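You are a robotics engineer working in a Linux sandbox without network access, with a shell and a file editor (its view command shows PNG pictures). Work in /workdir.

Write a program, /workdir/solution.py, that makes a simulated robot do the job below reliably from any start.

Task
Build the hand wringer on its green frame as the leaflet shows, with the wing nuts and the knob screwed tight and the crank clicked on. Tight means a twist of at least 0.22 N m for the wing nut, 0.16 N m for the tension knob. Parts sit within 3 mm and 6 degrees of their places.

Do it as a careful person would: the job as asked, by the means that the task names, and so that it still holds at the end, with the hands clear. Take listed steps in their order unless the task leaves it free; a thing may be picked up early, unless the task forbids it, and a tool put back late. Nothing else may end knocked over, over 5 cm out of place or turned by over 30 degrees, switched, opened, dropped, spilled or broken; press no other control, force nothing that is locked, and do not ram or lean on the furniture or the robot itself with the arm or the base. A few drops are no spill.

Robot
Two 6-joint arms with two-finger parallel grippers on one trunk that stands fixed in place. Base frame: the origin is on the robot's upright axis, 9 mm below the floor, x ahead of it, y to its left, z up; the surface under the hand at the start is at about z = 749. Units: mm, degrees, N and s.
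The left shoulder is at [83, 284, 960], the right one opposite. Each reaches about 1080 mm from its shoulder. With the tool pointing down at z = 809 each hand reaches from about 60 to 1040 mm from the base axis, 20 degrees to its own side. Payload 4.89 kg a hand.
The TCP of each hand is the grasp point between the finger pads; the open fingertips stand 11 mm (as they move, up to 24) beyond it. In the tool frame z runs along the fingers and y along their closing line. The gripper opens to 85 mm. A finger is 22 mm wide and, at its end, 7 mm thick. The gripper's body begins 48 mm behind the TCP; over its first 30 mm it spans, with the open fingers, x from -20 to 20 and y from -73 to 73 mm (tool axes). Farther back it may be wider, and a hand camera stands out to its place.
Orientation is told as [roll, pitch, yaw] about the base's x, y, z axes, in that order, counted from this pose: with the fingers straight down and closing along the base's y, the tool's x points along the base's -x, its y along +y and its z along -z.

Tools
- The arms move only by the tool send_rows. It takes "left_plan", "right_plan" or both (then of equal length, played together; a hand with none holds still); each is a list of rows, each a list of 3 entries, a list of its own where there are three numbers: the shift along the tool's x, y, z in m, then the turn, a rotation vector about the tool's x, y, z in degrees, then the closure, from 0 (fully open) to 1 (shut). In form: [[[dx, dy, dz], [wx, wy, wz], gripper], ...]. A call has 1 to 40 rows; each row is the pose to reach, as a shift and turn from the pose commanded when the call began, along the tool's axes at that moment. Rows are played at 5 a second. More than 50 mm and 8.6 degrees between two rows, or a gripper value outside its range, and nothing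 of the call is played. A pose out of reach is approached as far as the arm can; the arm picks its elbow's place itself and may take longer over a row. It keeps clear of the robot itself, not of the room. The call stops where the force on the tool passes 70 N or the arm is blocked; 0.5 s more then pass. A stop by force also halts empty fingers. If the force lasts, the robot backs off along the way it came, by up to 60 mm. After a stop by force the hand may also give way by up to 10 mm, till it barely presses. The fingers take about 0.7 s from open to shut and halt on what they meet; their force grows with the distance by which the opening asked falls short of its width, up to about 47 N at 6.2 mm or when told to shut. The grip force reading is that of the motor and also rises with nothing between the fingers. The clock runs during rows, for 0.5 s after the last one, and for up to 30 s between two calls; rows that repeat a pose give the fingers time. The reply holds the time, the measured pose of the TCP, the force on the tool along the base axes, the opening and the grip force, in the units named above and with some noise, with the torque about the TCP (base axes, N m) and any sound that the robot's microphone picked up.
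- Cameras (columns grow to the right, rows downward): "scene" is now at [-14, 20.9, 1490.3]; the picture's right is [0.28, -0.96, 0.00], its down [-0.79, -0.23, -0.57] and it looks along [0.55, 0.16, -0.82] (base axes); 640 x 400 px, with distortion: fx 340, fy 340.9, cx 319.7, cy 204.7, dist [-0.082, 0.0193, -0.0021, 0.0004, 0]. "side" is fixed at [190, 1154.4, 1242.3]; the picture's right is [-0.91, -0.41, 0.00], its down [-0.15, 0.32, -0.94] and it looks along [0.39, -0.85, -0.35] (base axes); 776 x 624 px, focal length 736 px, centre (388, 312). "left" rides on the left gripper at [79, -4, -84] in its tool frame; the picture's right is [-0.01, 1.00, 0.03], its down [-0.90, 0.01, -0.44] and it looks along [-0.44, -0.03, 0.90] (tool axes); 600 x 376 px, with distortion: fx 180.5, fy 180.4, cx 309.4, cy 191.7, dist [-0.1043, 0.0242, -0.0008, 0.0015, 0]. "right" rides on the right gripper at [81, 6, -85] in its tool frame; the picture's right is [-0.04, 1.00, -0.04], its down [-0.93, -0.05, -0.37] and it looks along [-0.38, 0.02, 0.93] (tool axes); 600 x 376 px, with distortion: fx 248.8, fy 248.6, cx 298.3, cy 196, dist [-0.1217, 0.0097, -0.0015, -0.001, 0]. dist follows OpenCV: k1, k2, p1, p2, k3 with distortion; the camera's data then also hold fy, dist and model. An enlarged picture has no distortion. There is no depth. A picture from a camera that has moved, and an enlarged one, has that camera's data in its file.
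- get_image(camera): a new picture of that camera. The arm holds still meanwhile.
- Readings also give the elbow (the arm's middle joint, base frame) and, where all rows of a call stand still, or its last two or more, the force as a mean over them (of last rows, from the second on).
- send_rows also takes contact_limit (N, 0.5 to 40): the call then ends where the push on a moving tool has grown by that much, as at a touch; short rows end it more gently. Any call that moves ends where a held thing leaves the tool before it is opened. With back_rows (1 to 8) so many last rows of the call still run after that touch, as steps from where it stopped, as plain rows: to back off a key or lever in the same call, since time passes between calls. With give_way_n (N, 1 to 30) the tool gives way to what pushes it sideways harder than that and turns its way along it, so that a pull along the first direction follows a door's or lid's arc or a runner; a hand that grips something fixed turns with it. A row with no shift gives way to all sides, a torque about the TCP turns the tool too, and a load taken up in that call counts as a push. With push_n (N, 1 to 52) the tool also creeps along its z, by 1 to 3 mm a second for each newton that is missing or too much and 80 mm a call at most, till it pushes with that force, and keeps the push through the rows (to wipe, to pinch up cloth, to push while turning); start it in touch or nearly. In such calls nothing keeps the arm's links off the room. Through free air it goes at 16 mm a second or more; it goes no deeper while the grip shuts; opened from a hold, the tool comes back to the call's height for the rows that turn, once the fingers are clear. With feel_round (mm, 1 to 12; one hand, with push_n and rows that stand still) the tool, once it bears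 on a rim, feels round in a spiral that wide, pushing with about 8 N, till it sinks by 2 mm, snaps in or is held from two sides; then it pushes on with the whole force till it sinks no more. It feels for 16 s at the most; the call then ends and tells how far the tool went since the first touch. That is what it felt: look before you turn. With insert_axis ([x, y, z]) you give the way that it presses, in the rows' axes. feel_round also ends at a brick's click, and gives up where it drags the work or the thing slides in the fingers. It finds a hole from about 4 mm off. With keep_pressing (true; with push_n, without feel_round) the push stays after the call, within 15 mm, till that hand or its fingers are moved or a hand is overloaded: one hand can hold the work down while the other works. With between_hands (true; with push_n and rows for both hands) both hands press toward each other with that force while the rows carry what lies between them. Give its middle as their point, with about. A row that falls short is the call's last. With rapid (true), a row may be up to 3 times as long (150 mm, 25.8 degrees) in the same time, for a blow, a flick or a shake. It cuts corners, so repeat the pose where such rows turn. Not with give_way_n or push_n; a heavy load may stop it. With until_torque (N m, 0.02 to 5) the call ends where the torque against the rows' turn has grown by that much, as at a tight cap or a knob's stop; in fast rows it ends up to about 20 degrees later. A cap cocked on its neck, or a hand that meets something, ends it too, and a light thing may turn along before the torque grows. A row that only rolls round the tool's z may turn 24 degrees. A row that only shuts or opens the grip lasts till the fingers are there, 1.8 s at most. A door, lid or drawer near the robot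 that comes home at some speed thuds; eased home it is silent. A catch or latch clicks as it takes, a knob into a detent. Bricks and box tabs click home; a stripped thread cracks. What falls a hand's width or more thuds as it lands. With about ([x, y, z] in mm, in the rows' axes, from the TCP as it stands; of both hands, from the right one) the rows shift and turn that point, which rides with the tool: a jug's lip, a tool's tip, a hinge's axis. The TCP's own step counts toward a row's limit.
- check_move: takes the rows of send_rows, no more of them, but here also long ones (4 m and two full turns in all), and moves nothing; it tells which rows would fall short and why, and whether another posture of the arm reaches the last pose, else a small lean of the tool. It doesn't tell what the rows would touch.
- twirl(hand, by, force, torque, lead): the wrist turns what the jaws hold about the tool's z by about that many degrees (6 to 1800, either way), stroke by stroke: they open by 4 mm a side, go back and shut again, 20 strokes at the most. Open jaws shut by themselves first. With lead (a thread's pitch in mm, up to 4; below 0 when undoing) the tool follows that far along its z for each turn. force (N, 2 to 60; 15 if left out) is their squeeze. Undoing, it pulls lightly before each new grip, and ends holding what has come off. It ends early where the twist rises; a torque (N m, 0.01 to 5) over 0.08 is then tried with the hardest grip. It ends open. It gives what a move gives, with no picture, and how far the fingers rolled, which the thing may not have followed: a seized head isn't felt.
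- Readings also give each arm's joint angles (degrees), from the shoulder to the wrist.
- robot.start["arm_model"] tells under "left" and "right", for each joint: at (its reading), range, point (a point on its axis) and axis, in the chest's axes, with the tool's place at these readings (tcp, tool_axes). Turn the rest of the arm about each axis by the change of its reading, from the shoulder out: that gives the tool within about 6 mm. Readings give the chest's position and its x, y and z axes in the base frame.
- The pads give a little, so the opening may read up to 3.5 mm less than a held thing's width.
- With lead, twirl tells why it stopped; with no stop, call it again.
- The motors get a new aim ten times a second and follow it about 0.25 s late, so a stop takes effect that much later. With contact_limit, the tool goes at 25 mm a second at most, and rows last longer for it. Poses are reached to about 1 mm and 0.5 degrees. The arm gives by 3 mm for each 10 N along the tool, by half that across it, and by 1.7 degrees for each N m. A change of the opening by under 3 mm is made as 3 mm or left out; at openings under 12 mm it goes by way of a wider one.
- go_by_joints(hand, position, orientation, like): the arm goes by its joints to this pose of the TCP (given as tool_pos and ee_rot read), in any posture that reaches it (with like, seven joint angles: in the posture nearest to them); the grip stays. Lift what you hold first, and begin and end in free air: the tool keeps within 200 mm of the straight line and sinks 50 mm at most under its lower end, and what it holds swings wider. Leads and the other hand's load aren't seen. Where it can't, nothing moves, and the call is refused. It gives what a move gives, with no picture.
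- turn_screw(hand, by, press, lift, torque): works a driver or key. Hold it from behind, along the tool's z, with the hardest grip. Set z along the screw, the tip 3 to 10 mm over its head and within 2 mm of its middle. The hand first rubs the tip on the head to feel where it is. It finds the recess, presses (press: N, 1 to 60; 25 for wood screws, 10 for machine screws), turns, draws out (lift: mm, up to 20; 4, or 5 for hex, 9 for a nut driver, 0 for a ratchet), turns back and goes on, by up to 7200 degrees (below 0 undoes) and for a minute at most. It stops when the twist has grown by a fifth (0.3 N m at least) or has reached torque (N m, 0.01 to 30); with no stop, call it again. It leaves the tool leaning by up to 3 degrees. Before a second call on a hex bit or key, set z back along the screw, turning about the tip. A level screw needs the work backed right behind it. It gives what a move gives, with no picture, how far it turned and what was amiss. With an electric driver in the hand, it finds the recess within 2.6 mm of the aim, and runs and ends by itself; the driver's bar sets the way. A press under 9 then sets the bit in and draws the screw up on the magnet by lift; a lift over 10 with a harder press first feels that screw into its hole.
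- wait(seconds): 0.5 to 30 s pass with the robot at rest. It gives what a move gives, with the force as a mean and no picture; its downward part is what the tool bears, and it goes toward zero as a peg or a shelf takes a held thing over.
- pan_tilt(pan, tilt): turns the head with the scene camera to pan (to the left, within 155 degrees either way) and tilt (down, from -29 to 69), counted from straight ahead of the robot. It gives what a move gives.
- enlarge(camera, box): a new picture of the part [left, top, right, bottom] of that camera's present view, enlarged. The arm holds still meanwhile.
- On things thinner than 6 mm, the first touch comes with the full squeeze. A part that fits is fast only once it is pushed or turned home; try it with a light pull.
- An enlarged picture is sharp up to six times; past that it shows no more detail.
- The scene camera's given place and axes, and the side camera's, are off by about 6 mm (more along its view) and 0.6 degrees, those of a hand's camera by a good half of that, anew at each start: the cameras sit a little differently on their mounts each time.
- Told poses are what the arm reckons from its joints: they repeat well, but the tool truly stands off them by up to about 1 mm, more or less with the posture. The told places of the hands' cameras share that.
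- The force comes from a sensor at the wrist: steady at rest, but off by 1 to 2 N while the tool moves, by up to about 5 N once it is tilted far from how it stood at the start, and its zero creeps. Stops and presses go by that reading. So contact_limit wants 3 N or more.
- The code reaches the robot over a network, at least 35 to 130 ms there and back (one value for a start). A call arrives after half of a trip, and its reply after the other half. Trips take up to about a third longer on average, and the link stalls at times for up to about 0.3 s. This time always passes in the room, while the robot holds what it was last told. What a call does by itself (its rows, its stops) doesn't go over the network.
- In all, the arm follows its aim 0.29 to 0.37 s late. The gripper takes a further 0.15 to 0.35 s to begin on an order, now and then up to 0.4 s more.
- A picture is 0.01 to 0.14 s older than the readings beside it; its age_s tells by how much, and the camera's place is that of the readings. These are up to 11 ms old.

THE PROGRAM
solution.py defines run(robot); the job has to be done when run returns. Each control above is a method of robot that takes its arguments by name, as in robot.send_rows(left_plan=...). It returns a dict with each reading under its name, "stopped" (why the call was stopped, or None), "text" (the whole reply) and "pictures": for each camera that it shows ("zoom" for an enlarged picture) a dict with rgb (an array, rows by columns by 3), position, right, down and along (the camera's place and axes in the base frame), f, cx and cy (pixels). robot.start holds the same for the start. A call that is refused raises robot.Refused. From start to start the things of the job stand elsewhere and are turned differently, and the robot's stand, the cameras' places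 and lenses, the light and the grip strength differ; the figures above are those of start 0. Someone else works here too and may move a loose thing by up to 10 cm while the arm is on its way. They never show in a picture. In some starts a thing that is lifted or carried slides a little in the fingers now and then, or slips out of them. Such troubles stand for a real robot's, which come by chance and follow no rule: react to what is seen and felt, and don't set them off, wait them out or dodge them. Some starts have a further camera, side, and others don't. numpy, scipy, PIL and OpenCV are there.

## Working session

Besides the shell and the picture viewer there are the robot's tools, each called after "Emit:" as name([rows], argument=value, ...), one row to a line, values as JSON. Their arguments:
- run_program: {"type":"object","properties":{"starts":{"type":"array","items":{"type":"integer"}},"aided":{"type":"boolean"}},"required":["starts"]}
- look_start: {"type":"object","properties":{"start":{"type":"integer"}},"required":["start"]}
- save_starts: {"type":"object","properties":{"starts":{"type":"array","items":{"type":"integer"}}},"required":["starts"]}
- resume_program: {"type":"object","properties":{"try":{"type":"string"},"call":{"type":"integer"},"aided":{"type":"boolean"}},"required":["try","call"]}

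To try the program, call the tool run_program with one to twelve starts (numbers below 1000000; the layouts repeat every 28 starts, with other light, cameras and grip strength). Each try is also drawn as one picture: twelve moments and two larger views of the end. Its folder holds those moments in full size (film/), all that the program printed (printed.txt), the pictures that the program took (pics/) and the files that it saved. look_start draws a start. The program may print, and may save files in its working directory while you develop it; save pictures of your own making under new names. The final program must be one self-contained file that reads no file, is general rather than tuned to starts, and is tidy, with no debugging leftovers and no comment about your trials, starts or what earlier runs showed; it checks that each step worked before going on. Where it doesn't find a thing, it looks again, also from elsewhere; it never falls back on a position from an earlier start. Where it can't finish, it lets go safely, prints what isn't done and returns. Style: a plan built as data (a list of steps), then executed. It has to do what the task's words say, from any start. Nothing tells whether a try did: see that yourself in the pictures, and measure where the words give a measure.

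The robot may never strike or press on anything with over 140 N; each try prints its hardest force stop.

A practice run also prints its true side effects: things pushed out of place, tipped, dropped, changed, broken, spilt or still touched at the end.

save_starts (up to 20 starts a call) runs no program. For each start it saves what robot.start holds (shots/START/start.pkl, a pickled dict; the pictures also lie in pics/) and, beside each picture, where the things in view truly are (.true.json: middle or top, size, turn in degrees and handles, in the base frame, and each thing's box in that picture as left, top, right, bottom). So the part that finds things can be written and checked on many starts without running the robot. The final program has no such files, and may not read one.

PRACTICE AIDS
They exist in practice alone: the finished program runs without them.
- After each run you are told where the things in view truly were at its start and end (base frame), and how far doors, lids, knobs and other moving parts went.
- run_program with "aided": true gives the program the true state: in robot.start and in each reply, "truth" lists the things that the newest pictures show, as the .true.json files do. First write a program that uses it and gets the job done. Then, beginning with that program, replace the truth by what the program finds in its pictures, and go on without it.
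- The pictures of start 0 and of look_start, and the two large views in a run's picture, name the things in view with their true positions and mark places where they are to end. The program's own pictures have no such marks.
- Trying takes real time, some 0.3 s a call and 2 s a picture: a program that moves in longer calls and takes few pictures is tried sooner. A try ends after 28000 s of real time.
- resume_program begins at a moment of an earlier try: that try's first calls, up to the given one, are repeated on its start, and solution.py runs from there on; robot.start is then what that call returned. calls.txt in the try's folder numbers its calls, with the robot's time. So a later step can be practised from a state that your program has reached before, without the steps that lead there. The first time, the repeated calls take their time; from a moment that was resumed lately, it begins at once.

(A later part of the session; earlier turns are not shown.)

```bash
cd /workdir/dev && tail -45 ../runs/059_start355/calls.txt | cut -c1-260; cat p3_robot.py
```

```text
159 385.5 s send_rows
160 387.2 s send_rows
161 387.4 s enlarge
162 395.3 s send_rows
163 398.4 s send_rows
164 402.2 s send_rows
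165 405.1 s send_rows
166 407.1 s send_rows
167 411.0 s send_rows
168 411.1 s enlarge
169 413.9 s send_rows
170 414.9 s send_rows
171 415.9 s send_rows
172 416.9 s send_rows
173 418.4 s send_rows
174 419.4 s send_rows
175 421.0 s send_rows
176 422.0 s send_rows
177 423.6 s send_rows
178 424.6 s send_rows
179 426.1 s send_rows
180 427.1 s send_rows
181 428.7 s send_rows
182 429.7 s send_rows
183 431.3 s send_rows
184 432.3 s send_rows
185 433.8 s send_rows
186 434.9 s send_rows
187 436.5 s send_rows
188 437.4 s send_rows
189 439.0 s send_rows
190 440.0 s send_rows
191 441.6 s send_rows
192 442.6 s send_rows
193 444.2 s send_rows
194 445.2 s send_rows
195 446.8 s send_rows
196 447.8 s send_rows
197 449.3 s send_rows
198 450.3 s send_rows
199 451.9 s send_rows
200 452.9 s send_rows
201 454.5 s send_rows
202 458.9 s send_rows
203 460.3 s send_rows


# ---------------------------------------------------------------- the arms and cameras

class Trouble(Exception):
    """Something did not go as it should; the step looks again and retries."""


class Stubborn(Trouble):
    """Trouble that has outlasted many tries, as when a part is nowhere to be seen."""


DOWN = turn(y=180)
SCATTER = np.diag([0.3, 0.3, 0.3, 0.2, 0.2, 0.2]) ** 2


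def upright_tool(x, y, z, yaw=0.0):
    return shift(x, y, z) @ turn(z=yaw) @ DOWN


def between(A, B, length=40.0, angle=7.5):
    """Poses in even steps from A (left out) to B."""
    d = six_of(inv(A) @ B)
    n = max(1, math.ceil(np.linalg.norm(d[:3]) / length), math.ceil(np.linalg.norm(d[3:]) / angle))
    return [A @ motion(d * k / n) for k in range(1, n + 1)]


def enlarged(robot, camera, view, points, margin):
    """An enlarged picture of the part of the view that holds the points."""
    near = np.atleast_2d(points)
    near = near[(near - view.pose[:3, 3]) @ view.pose[:3, 2] > 25]
    size = np.array([view.width, view.height], float)
    uv = np.clip(view.project(near), 0, size) if len(near) else np.array([[0, 0], size])
    pad = margin * view.scale(near.mean(0)) if len(near) else 0
    half = size / 2 * np.clip(((np.ptp(uv, axis=0) + 2 * pad) / size).max(), 1 / 6, 1)
    if half[0] > 0.42 * size[0]:
        return robot.get_image(camera=camera)["pictures"][camera]
    middle = np.clip((uv.min(0) + uv.max(0)) / 2, half, size - half)
    return robot.enlarge(camera=camera, box=[int(v) for v in np.r_[middle - half, middle + half]])["pictures"]["zoom"]


class Arm:
    def __init__(self, robot, name):
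        self.robot, self.name = robot, name
        self.side = 1 if name == "left" else -1
        model = robot.start["arm_model"][name]
        point, axis = np.array(model["point"]) + robot.start["chest position"], np.array(model["axis"])
        across, wrist = axis[1], point[6] + axis[6] * ((point[5] - point[6]) @ axis[6])
        self.shoulder = np.r_[point[0, :2], point[1, 2]]
        self.upper, self.fore, self.knuckle = (np.linalg.norm(np.cross(b - a, across)) for a, b in
                                               ((point[1], point[3]), (point[3], point[4]), (point[4], wrist)))
        self.offset = (wrist - point[0]) @ across
        self.hand = np.linalg.norm(np.array(model["tcp"]) + robot.start["chest position"] - wrist)
        self.sense = -np.sign(axis[6] @ (np.array(model["tcp"]) + robot.start["chest position"] - wrist))
        self.closure, self.load = 0.0, None
        self.barred = []          # places beyond which the wrist did not get
        self.leeway = 0           # by how much it may go beyond what is easy for it
        self.read(robot.start)
        self.aim, self.doubt = self.pose, 0.05 * SCATTER
        self.view = Picture(robot.start["pictures"][name])
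        self.dazzled = (self.view.rgb.max(2) > 250).mean() > 0.3      # its camera shows outlines, but no true colours
        self.told_mount = inv(self.pose) @ self.view.pose
        self.mount = self.told_mount.copy()

    def read(self, reply):
        self.pose = shift(*reply[self.name + "_tool_pos"])
        self.pose[:3, :3] = Rotation.from_euler("xyz", reply[self.name + "_ee_rot"], degrees=True).as_matrix() @ DOWN[:3, :3]
        self.gap = reply[self.name + "_finger_gap"]
        self.force = np.array(reply[self.name + "_contact_force"])
        self.torque = np.array(reply[self.name + "_wrist_torque"])
        self.spin = self.sense * reply[self.name + "_joint angles"][-1]
        self.reply = reply
        return reply

    def posture(self, tool):
        """For a pose of the tool: the arm's heading, the wrist's spin and points along the arm's last links,
        or None where the arm cannot take it with ease."""
        z = tool[:3, 2]
        wrist = tool[:3, 3] - self.hand * z
        span = wrist - self.shoulder
        if math.hypot(*span[:2]) < abs(self.offset) + 60 or (wrist[0] < 230 - self.leeway and abs(wrist[1]) < 300) \
                or any(np.linalg.norm(wrist - point) < 45 - self.leeway for point in self.barred):
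            return None
        course = math.atan2(span[1], span[0]) - math.asin(self.offset / math.hypot(*span[:2]))
        ahead = np.array([math.cos(course), math.sin(course), 0])
        across = np.array([-ahead[1], ahead[0], 0])
        if abs(z @ across) > 0.93 + self.leeway / 3000:
            return None
        link = unit(np.cross(z, across))
        knuckle = wrist - self.knuckle * link
        r, h = (knuckle - self.shoulder) @ ahead, knuckle[2] - self.shoulder[2]
        cosine = (r * r + h * h - self.upper ** 2 - self.fore ** 2) / (2 * self.upper * self.fore)
        if not -0.88 - self.leeway / 3000 < cosine < 0.975 + min(self.leeway, 45) / 3000:
            return None
        bend = math.acos(cosine)
        lean = math.atan2(r, h) - math.atan2(self.fore * math.sin(bend), self.upper + self.fore * cosine)
        pitch = math.degrees(lean + bend + math.atan2(link[2], link @ ahead))
        spin = math.degrees(math.atan2(-np.cross(link, tool[:3, 0]) @ -z, -link @ tool[:3, 0]))
        if not -55 < pitch < 262:
            return None
        elbow = self.shoulder + self.upper * (math.sin(lean) * ahead + math.cos(lean) * Z)
        forearm = knuckle - self.offset * across
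        outward = -np.sign(self.offset) * across
        links = ((wrist + 45 * z, wrist - 20 * z), (wrist, knuckle - 20 * link),
                 (knuckle, forearm + 25 * outward), (forearm, elbow))
        links = np.vstack([np.linspace(a, b, 2 + int(np.linalg.norm(a - b) / 35)) for a, b in links])
        if np.linalg.norm(links[:, :2] - self.shoulder[:2] * [1, -1], axis=1).min() < 300 - self.leeway:
            return None
        return math.degrees(course), spin, links

    def reckon(self, aim, doubt=0.0, at_rest=True):
        """Rows count from the commanded pose, which is not told: it is tracked, and drawn toward the measured one."""
        step = inv(self.aim) @ aim
        carry = np.kron(np.eye(2), step[:3, :3].T)
        carry[:3, 3:] = step[:3, :3].T @ np.cross(np.radians(step[:3, 3]), np.eye(3))
        self.aim, self.doubt = aim, carry @ self.doubt @ carry.T + (doubt + 0.003) * SCATTER
        miss = six_of(inv(aim) @ self.pose)
        if np.linalg.norm(miss[:3]) > 12: say("  MISS", self.robot._n, miss, at_rest, self.force, self.reply[self.name + "_joint angles"])      # dev
        if at_rest and np.linalg.norm(self.force[:2]) < 4 and abs(self.force[2]) < 9:
            if miss @ np.linalg.solve(self.doubt + SCATTER, miss) > 40:
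                self.doubt += 20 * SCATTER
            gain = self.doubt @ np.linalg.inv(self.doubt + SCATTER)
            self.aim, self.doubt = aim @ motion(gain @ miss), self.doubt - gain @ self.doubt

    def halted(self, expected):
        """Whether the last call stopped early, as it might. Any other stop is trouble, and so is a load that is gone."""
        stopped = self.reply["stopped"] or ""
        if self.load and (self.gap < self.load.gap - 4 or "left the tool" in stopped):
            say("  SLIP", self.robot._n, stopped[:60], self.gap, self.load.gap, self.pose[:3, 3], self.pose[:3, 3] - self.load.thing.centre)      # dev
            raise Trouble("the %s slipped from the fingers" % self.load.thing.kind.name)
        if stopped and not expected:
            raise Trouble(stopped)
        return bool(stopped)

    def follow(self, poses, gap=None, settle=0, **stops):
        """Plays the poses, as rows; returns whether one of the stops ended them."""
        if gap is not None:
            self.closure = float(np.clip(1 - gap / FULL_GAP, 0, 1))
        poses = list(poses) + [poses[-1]] * settle
        while poses:
            back, rows = inv(self.aim), []
            for pose in poses[:40]:
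                d = six_of(back @ pose)
                if np.linalg.norm(d[3:]) > 165:
                    break
                rows.append([(d[:3] / 1000).tolist(), d[3:].tolist(), self.closure])
            if self.read(self.robot.send_rows(**{self.name + "_plan": rows}, **stops))["stopped"]:
                line = [T for a, b in zip([self.aim] + poses, poses[:len(rows)]) for T in between(a, b, 0.5, 0.5)]
                self.reckon(min(line, key=lambda T: sum(apart(T, self.pose))), 2)
            else:
                self.reckon(poses[len(rows) - 1], at_rest=len(rows) == len(poses))
            if self.halted(stops):
                return True
            if sum(apart(self.pose, poses[len(rows) - 1])) > 40:
                self.barred.append(self.pose[:3, 3] - self.hand * self.pose[:3, 2])
                self.reckon(self.pose, 2)
                raise Trouble("the %s arm fell short" % self.name)
            poses = poses[len(rows):]
            if poses:
                poses = between(self.aim, poses[0], 48, 8.4) + poses[1:]
        return False

    def move(self, goal, length=40.0, angle=7.5, **options):
        return self.follow(between(self.aim, goal, length, angle), **options)

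    def settle_at(self, goal):
        """Goes gently to a nearby pose, exactly if it is in free air."""
        for _ in range(3):
            if self.move(goal, 5, 2, settle=1, contact_limit=12) or apart(self.pose, goal)[0] < 0.7:
                break

    def feel_to(self, goal, limit=6.0, length=3.0):
        """Goes straight to the pose, slowly; returns whether the tool met something on the way."""
        return self.move(goal, length, 1.5, contact_limit=limit)

    def roll(self, angle, step=22.5, pitch=0.0, **stops):
        """Turns the tool about its own axis, along a thread of that pitch; returns whether a stop ended the turn."""
        count = max(1, math.ceil(abs(angle) / step))
        for turns in np.array_split(np.full(count, angle / count), math.ceil(count / 40)):
            before = self.spin
            rows = [[[0, 0, pitch * a / 360e3], [0, 0, a], self.closure] for a in turns.cumsum().tolist()]
            stopped = self.read(self.robot.send_rows(**{self.name + "_plan": rows}, **stops))["stopped"]
            done = before - self.spin if stopped else turns.sum()
            self.reckon(self.aim @ shift(z=pitch * done / 360) @ turn(z=done), 2 if stopped else 0)
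            if self.halted(stops):
                return True
        return False

    def retreat(self, length=50):
        """Draws the hand back along its fingers, as far as the arm goes with ease."""
        poses = between(self.aim, self.aim @ shift(z=-length), 15)
        self.follow(poses[:2] + list(itertools.takewhile(self.posture, poses[2:])), settle=1)

    def set_gap(self, gap):
        self.follow([self.aim], gap)

    def look(self, points, margin=12.0):
        self.view.pose = self.pose @ self.mount
        data = enlarged(self.robot, self.name, self.view, points, margin)
        tool = camera_pose(data) @ inv(self.told_mount)
        return Picture(data, tool @ self.mount, tool)

    def screen(self, picture):
        return gripper(round(min(max(self.gap, 0), FULL_GAP)), False), picture.tool
```

```bash
cd /workdir/dev && cat p5_world.py
```

```text
# ---------------------------------------------------------------- what stands where, and the ways between

@dataclass(eq=False)
class Thing:
    kind: Kind
    pose: np.ndarray
    state: str = "loose"      # or "held", "fitted", "fixed", or "unsure" where it has to be looked at again
    caught: float = 0.0       # how far it has to be lifted to come out of its guides

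    @property
    def corners(self):
        return apply(self.pose, self.kind.shape.corners)

    @property
    def centre(self):
        return apply(self.pose, self.kind.shape.centre)

    @property
    def movable(self):
        """Whether it is a part that may be moved out of the way."""
        return self.state == "loose" and bool(self.kind.others)


@dataclass
class Load:
    thing: Thing
    grasp: Grasp
    pose: np.ndarray          # of the thing, in the tool's axes
    gap: float = 0.0
    troubles: int = 0         # how many it has been held through

    def tool_at(self, pose):
        """The tool's pose that brings the thing to this pose."""
        spin = heading((self.grasp.pose @ self.pose)[:3, 0]) if self.thing.kind.round else 0
        return pose @ turn(z=spin) @ inv(self.pose)


def lifted(pose, height):
    return shift(z=height) @ pose


def backed(tool, length):
    return tool @ shift(z=-length)


def lean_and_yaw(tool):
    """The tool's orientation as a lean from straight down, after a turn about the upright."""
    axis = np.cross(-Z, tool[:3, 2])
    lean = unit(axis) * math.degrees(math.atan2(np.linalg.norm(axis), -tool[2, 2]))
    return lean, heading(-(turn(*-lean) @ tool)[:3, 0])


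def eased(arm, tool, most):
    """The tool's pose, leaned about its fingertips by as little as brings it within reach."""
    tips, axis = shift(*apply(tool, 15 * Z)), unit(np.cross(tool[:3, 3] - arm.shoulder, Z))
    leaned = (tips @ turn(*axis * angle) @ inv(tips) @ tool for angle in np.arange(0, most, 0.5))
    return next((pose for pose in leaned if arm.posture(pose)), tool)


BENCH_HEIGHT = 745.0      # a first guess, till the frame is found
ROOM_BEHIND = 350.0       # how far the arms may go beyond the frame's middle, toward the wall
MOST_LEEWAY = 70


class World:
    LINK_RADIUS = 62.0

    def __init__(self, robot):
        self.robot = robot
        self.arms = [Arm(robot, "left"), Arm(robot, "right")]
        self.things = []
        self.frame = None
        self.area = None          # points that span the part of the table which is in use
        self.misses = []          # the tools' poses at which the fingers got no hold

    @property
    def table(self):
        return self.frame.pose[2, 3] if self.frame else BENCH_HEIGHT

    def of(self, kind, state=None):
        return [thing for thing in self.things if thing.kind is kind and state in (None, thing.state)]

    def screens(self, picture, arm=None, but=None):
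        """What may hide a thing in this picture."""
        near = [(t.kind.shape, t.pose) for t in self.things if t is not but and t.state != "held"]
        return near + ([arm.screen(picture)] if arm else [])

    def clearance(self, arm, tool, gap, load=None, skip=(), limit=25.0, floor=True):
        """How far the hand, its arm and its load keep from everything, up to the limit; None if out of reach."""
        posture = arm.posture(tool)
        if posture is None:
            return None
        links = posture[2]
        bodies = [(gripper(round(gap)), tool)] + ([(load.thing.kind.shape, tool @ load.pose)] if load else [])
        corners = [apply(pose, shape.corners) for shape, pose in bodies]
        if floor:
            limit = min(limit, min(points[:, 2].min() for points in corners) - self.table + 1)
        limit = min(limit, links[:, 2].min() - self.LINK_RADIUS - self.table)
        if self.frame:
            back = self.frame.pose[:3, 0]
            farthest = max((corners[0] @ back).max(), (links @ back).max() + self.LINK_RADIUS)
            limit = min(limit, self.frame.pose[:3, 3] @ back + ROOM_BEHIND - farthest)
        for thing in self.things:
            if thing.state != "held" and thing not in skip and not (load and thing is load.thing):
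                for shape, pose in bodies:
                    limit = distance(shape, pose, thing.kind.shape, thing.pose, limit)
                near = links[np.linalg.norm(links - thing.centre, axis=1) < thing.kind.shape.radius + 80]
                if len(near):
                    skin = apply(thing.pose, thing.kind.shape.skin[::3])
                    limit = min(limit, np.linalg.norm(near[:, None] - skin, axis=2).min() - self.LINK_RADIUS,
                                -thing.kind.shape.depth(apply(inv(thing.pose), near)).max() + 25)
        return limit

    def is_clear(self, arm, tools, gap, margin, **more):
        for tool in tools:
            room = self.clearance(arm, tool, gap, limit=margin, **more)
            if room is None or room < margin:
                return False
        return True

    def sweep(self, arm, A, B, height):
        """Up from A to the height, across to over B and down; the wrist keeps away from its stop."""
        (lean_a, yaw_a), (lean_b, yaw_b) = lean_and_yaw(A), lean_and_yaw(B)
        ends = [arm.posture(T) for T in (A, B)]
        yaw_a, yaw_b = (yaw if end is None else end[0] + end[1] + wrap(yaw - end[0] - end[1])
                        for yaw, end in zip((yaw_a, yaw_b), ends))
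        a, b = np.r_[A[:2, 3], max(height, A[2, 3]), lean_a, yaw_a], np.r_[B[:2, 3], max(height, B[2, 3]), lean_b, yaw_b]
        n = max(1, math.ceil(np.linalg.norm((b - a)[:3]) / 40),
                math.ceil((np.linalg.norm(lean_b - lean_a) + abs(yaw_b - yaw_a)) / 8))
        across = [shift(*v[:3]) @ turn(*v[3:6]) @ turn(z=v[6]) @ DOWN for v in np.linspace(a, b, n + 1)]
        rise = between(A, across[0]) if height > A[2, 3] + 0.5 else []
        sink = between(across[-1], B) if height > B[2, 3] + 0.5 else []
        return rise, across, sink

    def straight_route(self, arm, A, B, gap, load):
        """A low, clear way for the tool up from A, straight across and down to B, or None."""
        room = [self.clearance(arm, T, gap, load) for T in (A, B)]
        if room[1] is None or (room[0] is None and arm.leeway < MOST_LEEWAY):
            return None
        room = [-99 if r is None else min(r - 1.5, 12) for r in room]
        margin = max(room) if np.linalg.norm((A - B)[:2, 3]) > 80 else min(room)
        low, high = sorted((A[2, 3], B[2, 3]))

        @functools.lru_cache(None)
        def free_above(end, height):
            return room[end] == -99 or self.is_clear(arm, [lifted((A, B)[end], height)], gap, min(room[end], 2.5), load=load)
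        for height in np.r_[np.arange(high, max(high + 1, self.table + 480), 30), np.arange(high - 50, low - 50, -50)]:
            rise, across, sink = self.sweep(arm, A, B, height)
            postures = [arm.posture(T) for T in across[1:]]
            spun = [posture[1] for posture in postures if posture]
            halves = [T for a, b in zip(across[:-1], across[1:]) for T in between(a, b, 21, 4.2)]
            if all(postures) and np.abs(spun).max() < 174 and (np.abs(np.diff(spun)) < 60).all() \
                    and all(free_above(end, h) for end in (0, 1) for h in range(15, int(height - (A, B)[end][2, 3]) + 1, 15)) \
                    and self.is_clear(arm, halves[:-1], gap, margin, load=load):
                return rise + across[1:] + sink
        return None

    def route(self, arm, A, B, gap, load=None):
        """A clear way from A to B, if need be with a step away from the frame or round by the robot's side; or None."""
        way, outward = self.straight_route(arm, A, B, gap, load), self.frame.pose[:3, 0] if self.frame else X
        if way or arm.posture(B) is None:
            return way
        asides = [shift(*outward * length) @ T for length in (-35, 35, -70, 70) for T in (A, B)]
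        rounds = [upright_tool(x, arm.side * y, self.table + 350) for x, y in ((470, 250), (400, 60), (560, 480))]
        overs = [eased(arm, upright_tool(*T[:2, 3], self.table + height, lean_and_yaw(T)[1]), 40)
                 for height in (310, 370) for T in (A, B)]
        for via in [backed(A, 60), backed(B, 60)] + overs + asides[:4] + rounds + asides[4:]:
            first = self.is_clear(arm, [via], gap, 4, load=load) and self.straight_route(arm, A, via, gap, load)
            second = first and self.straight_route(arm, via, B, gap, load)
            if second:
                return first + second
        return None

    def way_to(self, arm, goal, gap=None):
        """A clear way from where the hand is, if need be one that is less easy for the arm; or None."""
        way = None
        for leeway in (0, 15, 35, MOST_LEEWAY):
            arm.leeway = leeway
            way = way or self.route(arm, arm.aim, goal, max(arm.gap, gap or 0, 0), arm.load)
        arm.leeway = 0
        return way

    def park_pose(self, arm):
        return upright_tool(330, arm.side * 740, self.table + 380, arm.side * 45)

    def go(self, arm, goal, gap=None):
        """Takes the tool to the goal, with the other arm out of the way."""
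        other = self.arms[1 - self.arms.index(arm)]
        if goal is not None and apart(other.pose, self.park_pose(other))[0] > 20:
            self.go(other, None)
        goal = self.park_pose(arm) if goal is None else goal
        roomy = self.way_to(arm, goal, gap)
        way = roomy or self.way_to(arm, goal)
        if way is None:
            raise Trouble("no clear way for the %s arm" % arm.name)
        wrist = backed(goal, arm.hand)[:3, 3]
        try:
            arm.follow(way, gap if roomy else None, settle=2)
        except Trouble as trouble:
            arm.barred += [wrist] * ("blocked" in str(trouble))
            raise
        if not roomy:
            arm.set_gap(gap)
        if 3 < apart(arm.pose, goal)[0] < 60:
            arm.settle_at(goal)
        if apart(arm.pose, goal)[0] > 8:
            arm.barred.append(wrist)
            raise Trouble("the %s arm fell short" % arm.name)
```

View /workdir/runs/059_start355/film.png

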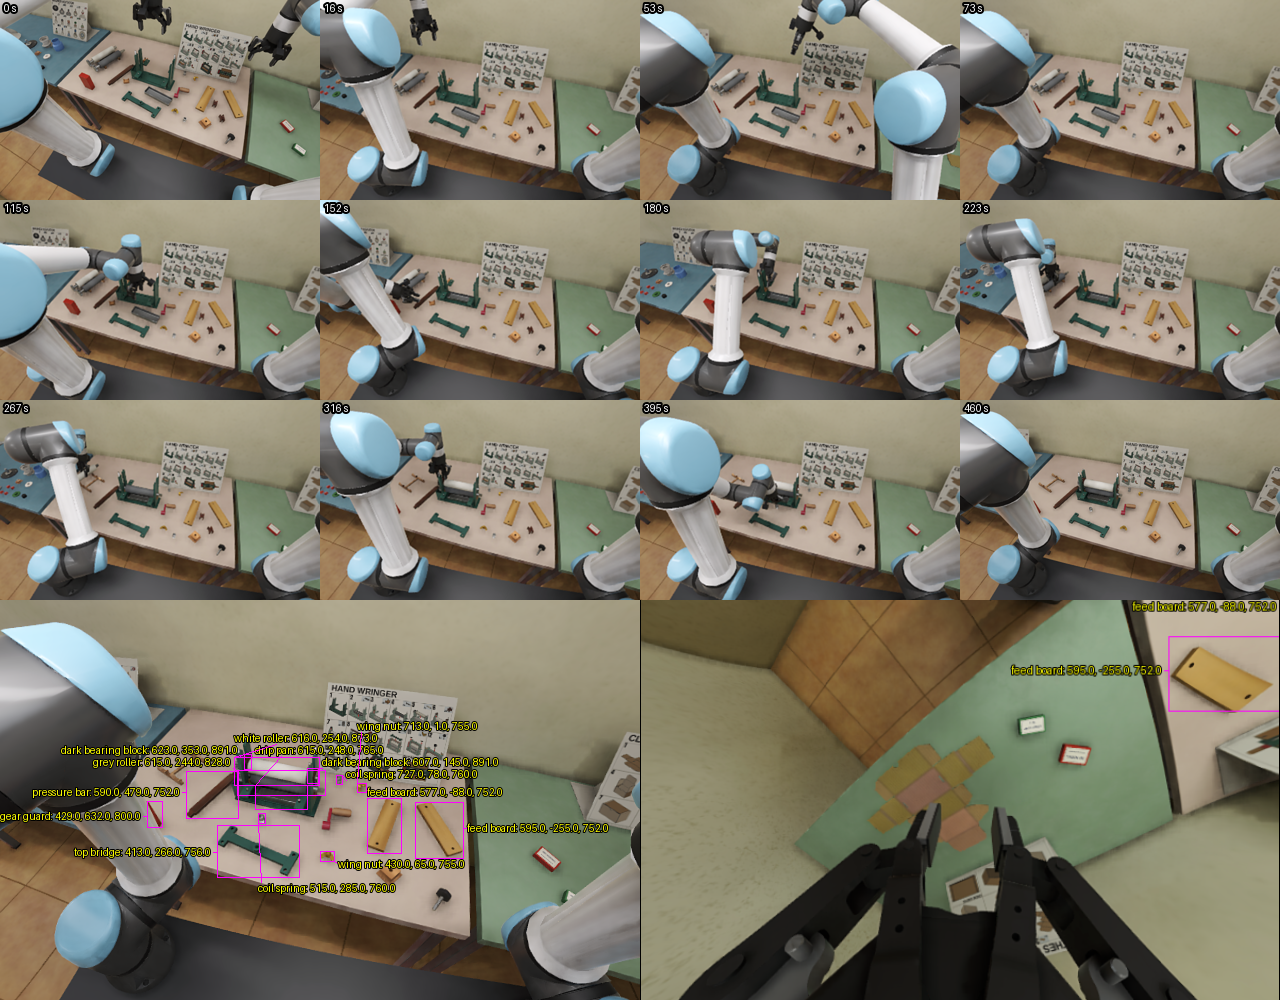

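```bash
cd /workdir/dev && tail -40 ../runs/059_start355/log.txt | cut -c1-260; cat x_dev.py
```

```text
DONE dark bearing block 145 353.2 386 49
 locate coil spring left 0.62 [ 1.38  0.86 -0.09 -0.   -0.01  0.  ]
 grip False 19.2 18.4 [-0.53  0.38 -0.08  0.1   0.01  0.  ] [-0.7  0.  -0.1]
 locate coil spring left 0.75 [ 0.96  0.9  -0.42  0.03  0.01 -0.  ]
 in hand [0.7, 0.51, 0.58, 0.49, 0.7, 0.7] 0.72 [ 0.01 -0.22  0.24 -0.01  0.01  0.    0.11] TRUE[-2.5 -0.1  0.6]
 set down [-0.39 -0.34 -0.75 -0.06  0.11  0.05] [-1.4 -0.8  2.9]
 let go 32.9 [-0.9 -0.4 -0.1] None
 locate coil spring left 0.74 [-0.77  0.21 -0.22  0.01 -0.01  0.  ]
LAID coil spring [-70.77   0.21  13.78]
push out coil spring left [  7.09  -5.42 -13.  ] [-0.79  0.61  0.  ] 40 (array([  1.99, -37.95,   0.  ]), -42.000000000000036)
Fitting the coil spring: the left arm fell short.
  MISS 174 [-0.2  -0.02 50.09 -0.    0.03 -0.04] True [-0.7 -1.5  0. ] [-40.2, -50.3, 0.0, 138.4, 96.7, 67.8, -66.6]
Fitting the coil spring: the left arm fell short.
  MISS 176 [ 0.  0. 50.  0.  0.  0.] True [-0.7 -1.5 -0.3] [-40.2, -50.3, 0.0, 138.4, 96.7, 67.8, -66.6]
Fitting the coil spring: the left arm fell short.
  MISS 178 [ 0.  0. 50.  0.  0.  0.] True [-0.8 -1.3  0.1] [-40.2, -50.3, 0.0, 138.4, 96.7, 67.8, -66.6]
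Fitting the coil spring: the left arm fell short.
  MISS 180 [ 0.  0. 50.  0.  0.  0.] True [-0.8 -1.4 -0.3] [-40.2, -50.3, 0.0, 138.4, 96.7, 67.8, -66.6]
Fitting the coil spring: the left arm fell short.
  MISS 182 [ 0.  0. 50.  0.  0.  0.] True [-0.7 -1.3 -0.1] [-40.2, -50.3, 0.0, 138.4, 96.7, 67.8, -66.6]
Fitting the coil spring: the left arm fell short.
  MISS 184 [ 0.  0. 50.  0.  0.  0.] True [-0.8 -1.5 -0.4] [-40.2, -50.3, 0.0, 138.4, 96.7, 67.8, -66.6]
Fitting the coil spring: the left arm fell short.
  MISS 186 [ 0.  0. 50.  0.  0.  0.] True [-0.8 -1.3  0. ] [-40.2, -50.3, 0.0, 138.4, 96.7, 67.8, -66.6]
Fitting the coil spring: the left arm fell short.
  MISS 188 [ 0.  0. 50.  0.  0.  0.] True [-0.8 -1.5 -0.2] [-40.2, -50.3, 0.0, 138.4, 96.7, 67.8, -66.6]
Fitting the coil spring: the left arm fell short.
  MISS 190 [ 0.  0. 50.  0.  0.  0.] True [-0.9 -1.5 -0.2] [-40.2, -50.3, 0.0, 138.4, 96.7, 67.8, -66.6]
Fitting the coil spring: the left arm fell short.
  MISS 192 [ 0.  0. 50.  0.  0.  0.] True [-0.9 -1.4 -0.2] [-40.2, -50.3, 0.0, 138.4, 96.7, 67.8, -66.6]
Fitting the coil spring: the left arm fell short.
  MISS 194 [ 0.  0. 50.  0.  0.  0.] True [-0.8 -1.3 -0.1] [-40.2, -50.3, 0.0, 138.4, 96.7, 67.8, -66.6]
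Fitting the coil spring: the left arm fell short.
  MISS 196 [ 0.  0. 50.  0.  0.  0.] True [-0.9 -1.3 -0.2] [-40.2, -50.3, 0.0, 138.4, 96.7, 67.8, -66.6]
Fitting the coil spring: the left arm fell short.
  MISS 198 [ 0.  0. 50.  0.  0.  0.] True [-0.9 -1.2 -0.1] [-40.2, -50.3, 0.0, 138.4, 96.7, 67.8, -66.6]
Fitting the coil spring: the left arm fell short.
  MISS 200 [ 0.  0. 50.  0.  0.  0.] True [-0.8 -1.5 -0.2] [-40.2, -50.3, 0.0, 138.4, 96.7, 67.8, -66.6]
Clearing the left hand: the left arm fell short.
Not finished: coil spring, coil spring, pressure bar, gear guard, top bridge, wing nut, wing nut, tension knob, feed board, feed board, crank.

# ---- dev helpers
import pickle, os, time
from PIL import Image
np.set_printoptions(precision=2, suppress=True, linewidth=200)
import builtins
def say(*a):
    a=[round(float(v),2) if isinstance(v,(float,np.floating)) else v for v in a]
    if os.environ.get('OFFLINE'): builtins.print(*a)
    else:
        with open('log.txt','a') as f: builtins.print(*a,file=f)
def print(*a,**k):
    builtins.print(*a,**k)
    if not os.environ.get('OFFLINE'): say(*a)
def case(what,w,arm,p,thing,before,after):
    dbg(what+' '+thing.kind.name,p,[(thing.kind.shape,after)])
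    with open('cases.pkl','ab') as f: pickle.dump(dict(what=what,n=w.robot._n,arm=arm.name,gap=arm.gap,cam=p.pose,tool=p.tool,kind=thing.kind.name,before=before,after=after,truth=w.robot._truth,things=[(t.kind.name,t.pose,t.state) for t in w.things if t is not thing]),f)
def draw(p, items, scale=1, rot=True):
    im=cv2.resize(p.rgb,None,fx=scale,fy=scale,interpolation=cv2.INTER_CUBIC).copy()
    for shape,T in items:
        idx,uv,n,o=shown_edges(p,shape,inv(p.pose)@T,most=1500)
        for q,oo in zip(uv,o):
            q=(q+0.5)*scale-0.5
            cv2.circle(im,(int(q[0]*16),int(q[1]*16)),10,(255,0,255) if oo else (0,255,255),-1,cv2.LINE_AA,4)
    return np.ascontiguousarray(im[::-1,::-1] if rot else im)
_n=[0]
def dbg(name,p,items=()):
    Image.fromarray(draw(p,items,rot=p.tool is not None)).save(f'd{_n[0]:03d}_{name.replace(" ","_")}.jpg',quality=90)
T0=time.time()
class Counted:
    """counts calls and remembers the last truth"""
    def __init__(s,robot,n=0): s._r=robot; s._n=n; s.start=robot.start; s.Refused=robot.Refused; s._truth=None; s._clock=0
    def __getattr__(s,k):
        f=getattr(s._r,k)
        def call(**a):
            s._n+=1; _n[0]=s._n
            r=f(**a); s._clock=r.get('clock',s._clock)
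            if r.get('truth') and k in ('enlarge','get_image'): s._truth=r['truth']
            if r.get('heard'): say('  HEARD',s._n,r['heard'])
            return r
        return call
def truth(w,thing,pose):
    """true middle minus the believed one (base axes), where the aid is on"""
    T=getattr(w.robot,'_truth',None)
    if isinstance(T,dict): T=T.get('things')
    c=apply(pose,thing.kind.shape.corners); c=(c.min(0)+c.max(0))/2
    d=[np.array(t['centre'])-c for t in T or [] if t.get('name')==thing.kind.name and 'centre' in t]
    return 'TRUE%s'%min(d,key=np.linalg.norm).round(1) if d else ''
def surveyed(w):
    save_state(w,'cal')
    pickle.dump({'pics':KEPT,'things':[(t.kind.name,t.pose,t.state) for t in w.things]},open('sweep.pkl','wb'))
    say('SURVEY',w.robot._n,w.robot._clock,round(time.time()-T0),round(time.process_time()))
def save_state(w,name):
    st=dict(things=[(t.kind.name,t.pose,t.state) for t in w.things],arms=[(a.mount,a.told_mount,a.closure,None if a.load is None else (w.things.index(a.load.thing),a.load.grasp.pose,a.load.grasp.width,a.load.pose),dict(rgb=a.view.rgb,f=a.view.f[0],fy=a.view.f[1],cx=a.view.centre[0],cy=a.view.centre[1],dist=a.view.dist),a.aim,a.doubt) for a in w.arms],n=w.robot._n,area=w.area)
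    pickle.dump(st,open(f'state_{name}.pkl','wb'))
def load_state(robot,path,start,cls=None):
    st=pickle.load(open(path,'rb')); robot=Counted(robot,st['n'])
    class Fake:
        def __getattr__(s,k): return getattr(robot,k)
    f=Fake(); f.start=pickle.load(open(f'/workdir/shots/{start}/start.pkl','rb'))
    w=(cls or Builder)(f); w.robot=robot; w.area=st['area']
    K={k.name:k for k in globals().values() if isinstance(k,Kind)}
    w.things=[Thing(K[n],p,s) for n,p,s in st['things']]; w.frame=[t for t in w.things if t.kind is FRAME][0]
    rep=robot.wait(seconds=0.5)
    for a,(m,tm,c,l,v,aim,doubt) in zip(w.arms,st['arms']):
        a.robot=robot; a.mount,a.told_mount,a.closure=m,tm,c; a.read(rep); a.aim,a.doubt=aim,doubt
        a.view=Picture(v,np.eye(4))
        if l: a.load=Load(w.things[l[0]],Grasp(l[1],l[2]),l[3])
    return w
def side(w,pts,name,cam='side',margin=20,items=()):
    v=Picture(w.robot.get_image(camera=cam)['pictures'][cam]) if not hasattr(w,'_v'+cam) else getattr(w,'_v'+cam)
    setattr(w,'_v'+cam,v)
    dbg(name,Picture(enlarged(w.robot,cam,v,pts,margin)),items)
KEPT=[]
def pdict(p): return dict(rgb=p.rgb,f=p.f[0],fy=p.f[1],cx=p.centre[0],cy=p.centre[1],dist=p.dist,pose=p.pose,tool=p.tool)
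def keep(cam,p,**more): KEPT.append(dict(pdict(p),cam=cam,**more))
def inspected(w,views,thing,guess):
    ims=[]
    for v in views:
        p=v.source; uv=p.project(thing.corners); c=(uv.min(0)+uv.max(0))/2; h=max(np.ptp(uv,axis=0).max()/2*1.5,30); s=150/h
        im=draw(p,[(thing.kind.shape,thing.pose)],s,False); M=np.float32([[1,0,150-(c[0]+.5)*s],[0,1,150-(c[1]+.5)*s]])
        ims.append(cv2.warpAffine(im,M,(300,300))[::-1,::-1])
    Image.fromarray(np.hstack(ims)).save(f'd{_n[0]:03d}_inspect_{thing.kind.name.replace(" ","_")}.jpg',quality=90)
    with open('inspect.pkl','ab') as f: pickle.dump(dict(n=w.robot._n,kind=thing.kind.name,guess=guess,after=thing.pose,pics=[pdict(v.source) for v in views],truth=w.robot._truth,things=[(t.kind.name,t.pose,t.state) for t in w.things if t is not thing]),f)
def dbg_guides(w,pictures,thing,pose):
    Image.fromarray(np.hstack([cv2.resize(draw(p,[(thing.kind.shape,pose)]),(450,282),interpolation=cv2.INTER_AREA) for p in pictures])).save(f'd{_n[0]:03d}_guides_{thing.kind.name.replace(" ","_")}.jpg',quality=90)
    with open('guides.pkl','ab') as f: pickle.dump(dict(n=w.robot._n,kind=thing.kind.name,guess=thing.pose,after=pose,pics=[pdict(p) for p in pictures],truth=w.robot._truth,things=[(t.kind.name,t.pose,t.state) for t in w.things if t is not thing]),f)
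_follow0=Arm.follow; _W=[]; _FAR=[300]
def _watching(s,poses,*a,**k):
    poses=list(poses)
    if _W and _W[0].frame and not os.environ.get('OFFLINE'):
        F=inv(_W[0].frame.pose); lw=s.leeway; s.leeway=MOST_LEEWAY
        x=max([apply(F,p[2])[:,0].max()+62 for p in map(s.posture,poses) if p] or [0]); s.leeway=lw
        if x>_FAR[0]+2: _FAR[0]=x; say('  FAR',s.robot._n,round(x))
    return _follow0(s,poses,*a,**k)
Arm.follow=_watching
_init0=World.__init__
def _init(s,r): _init0(s,r); _W[:]=[s]
World.__init__=_init
```

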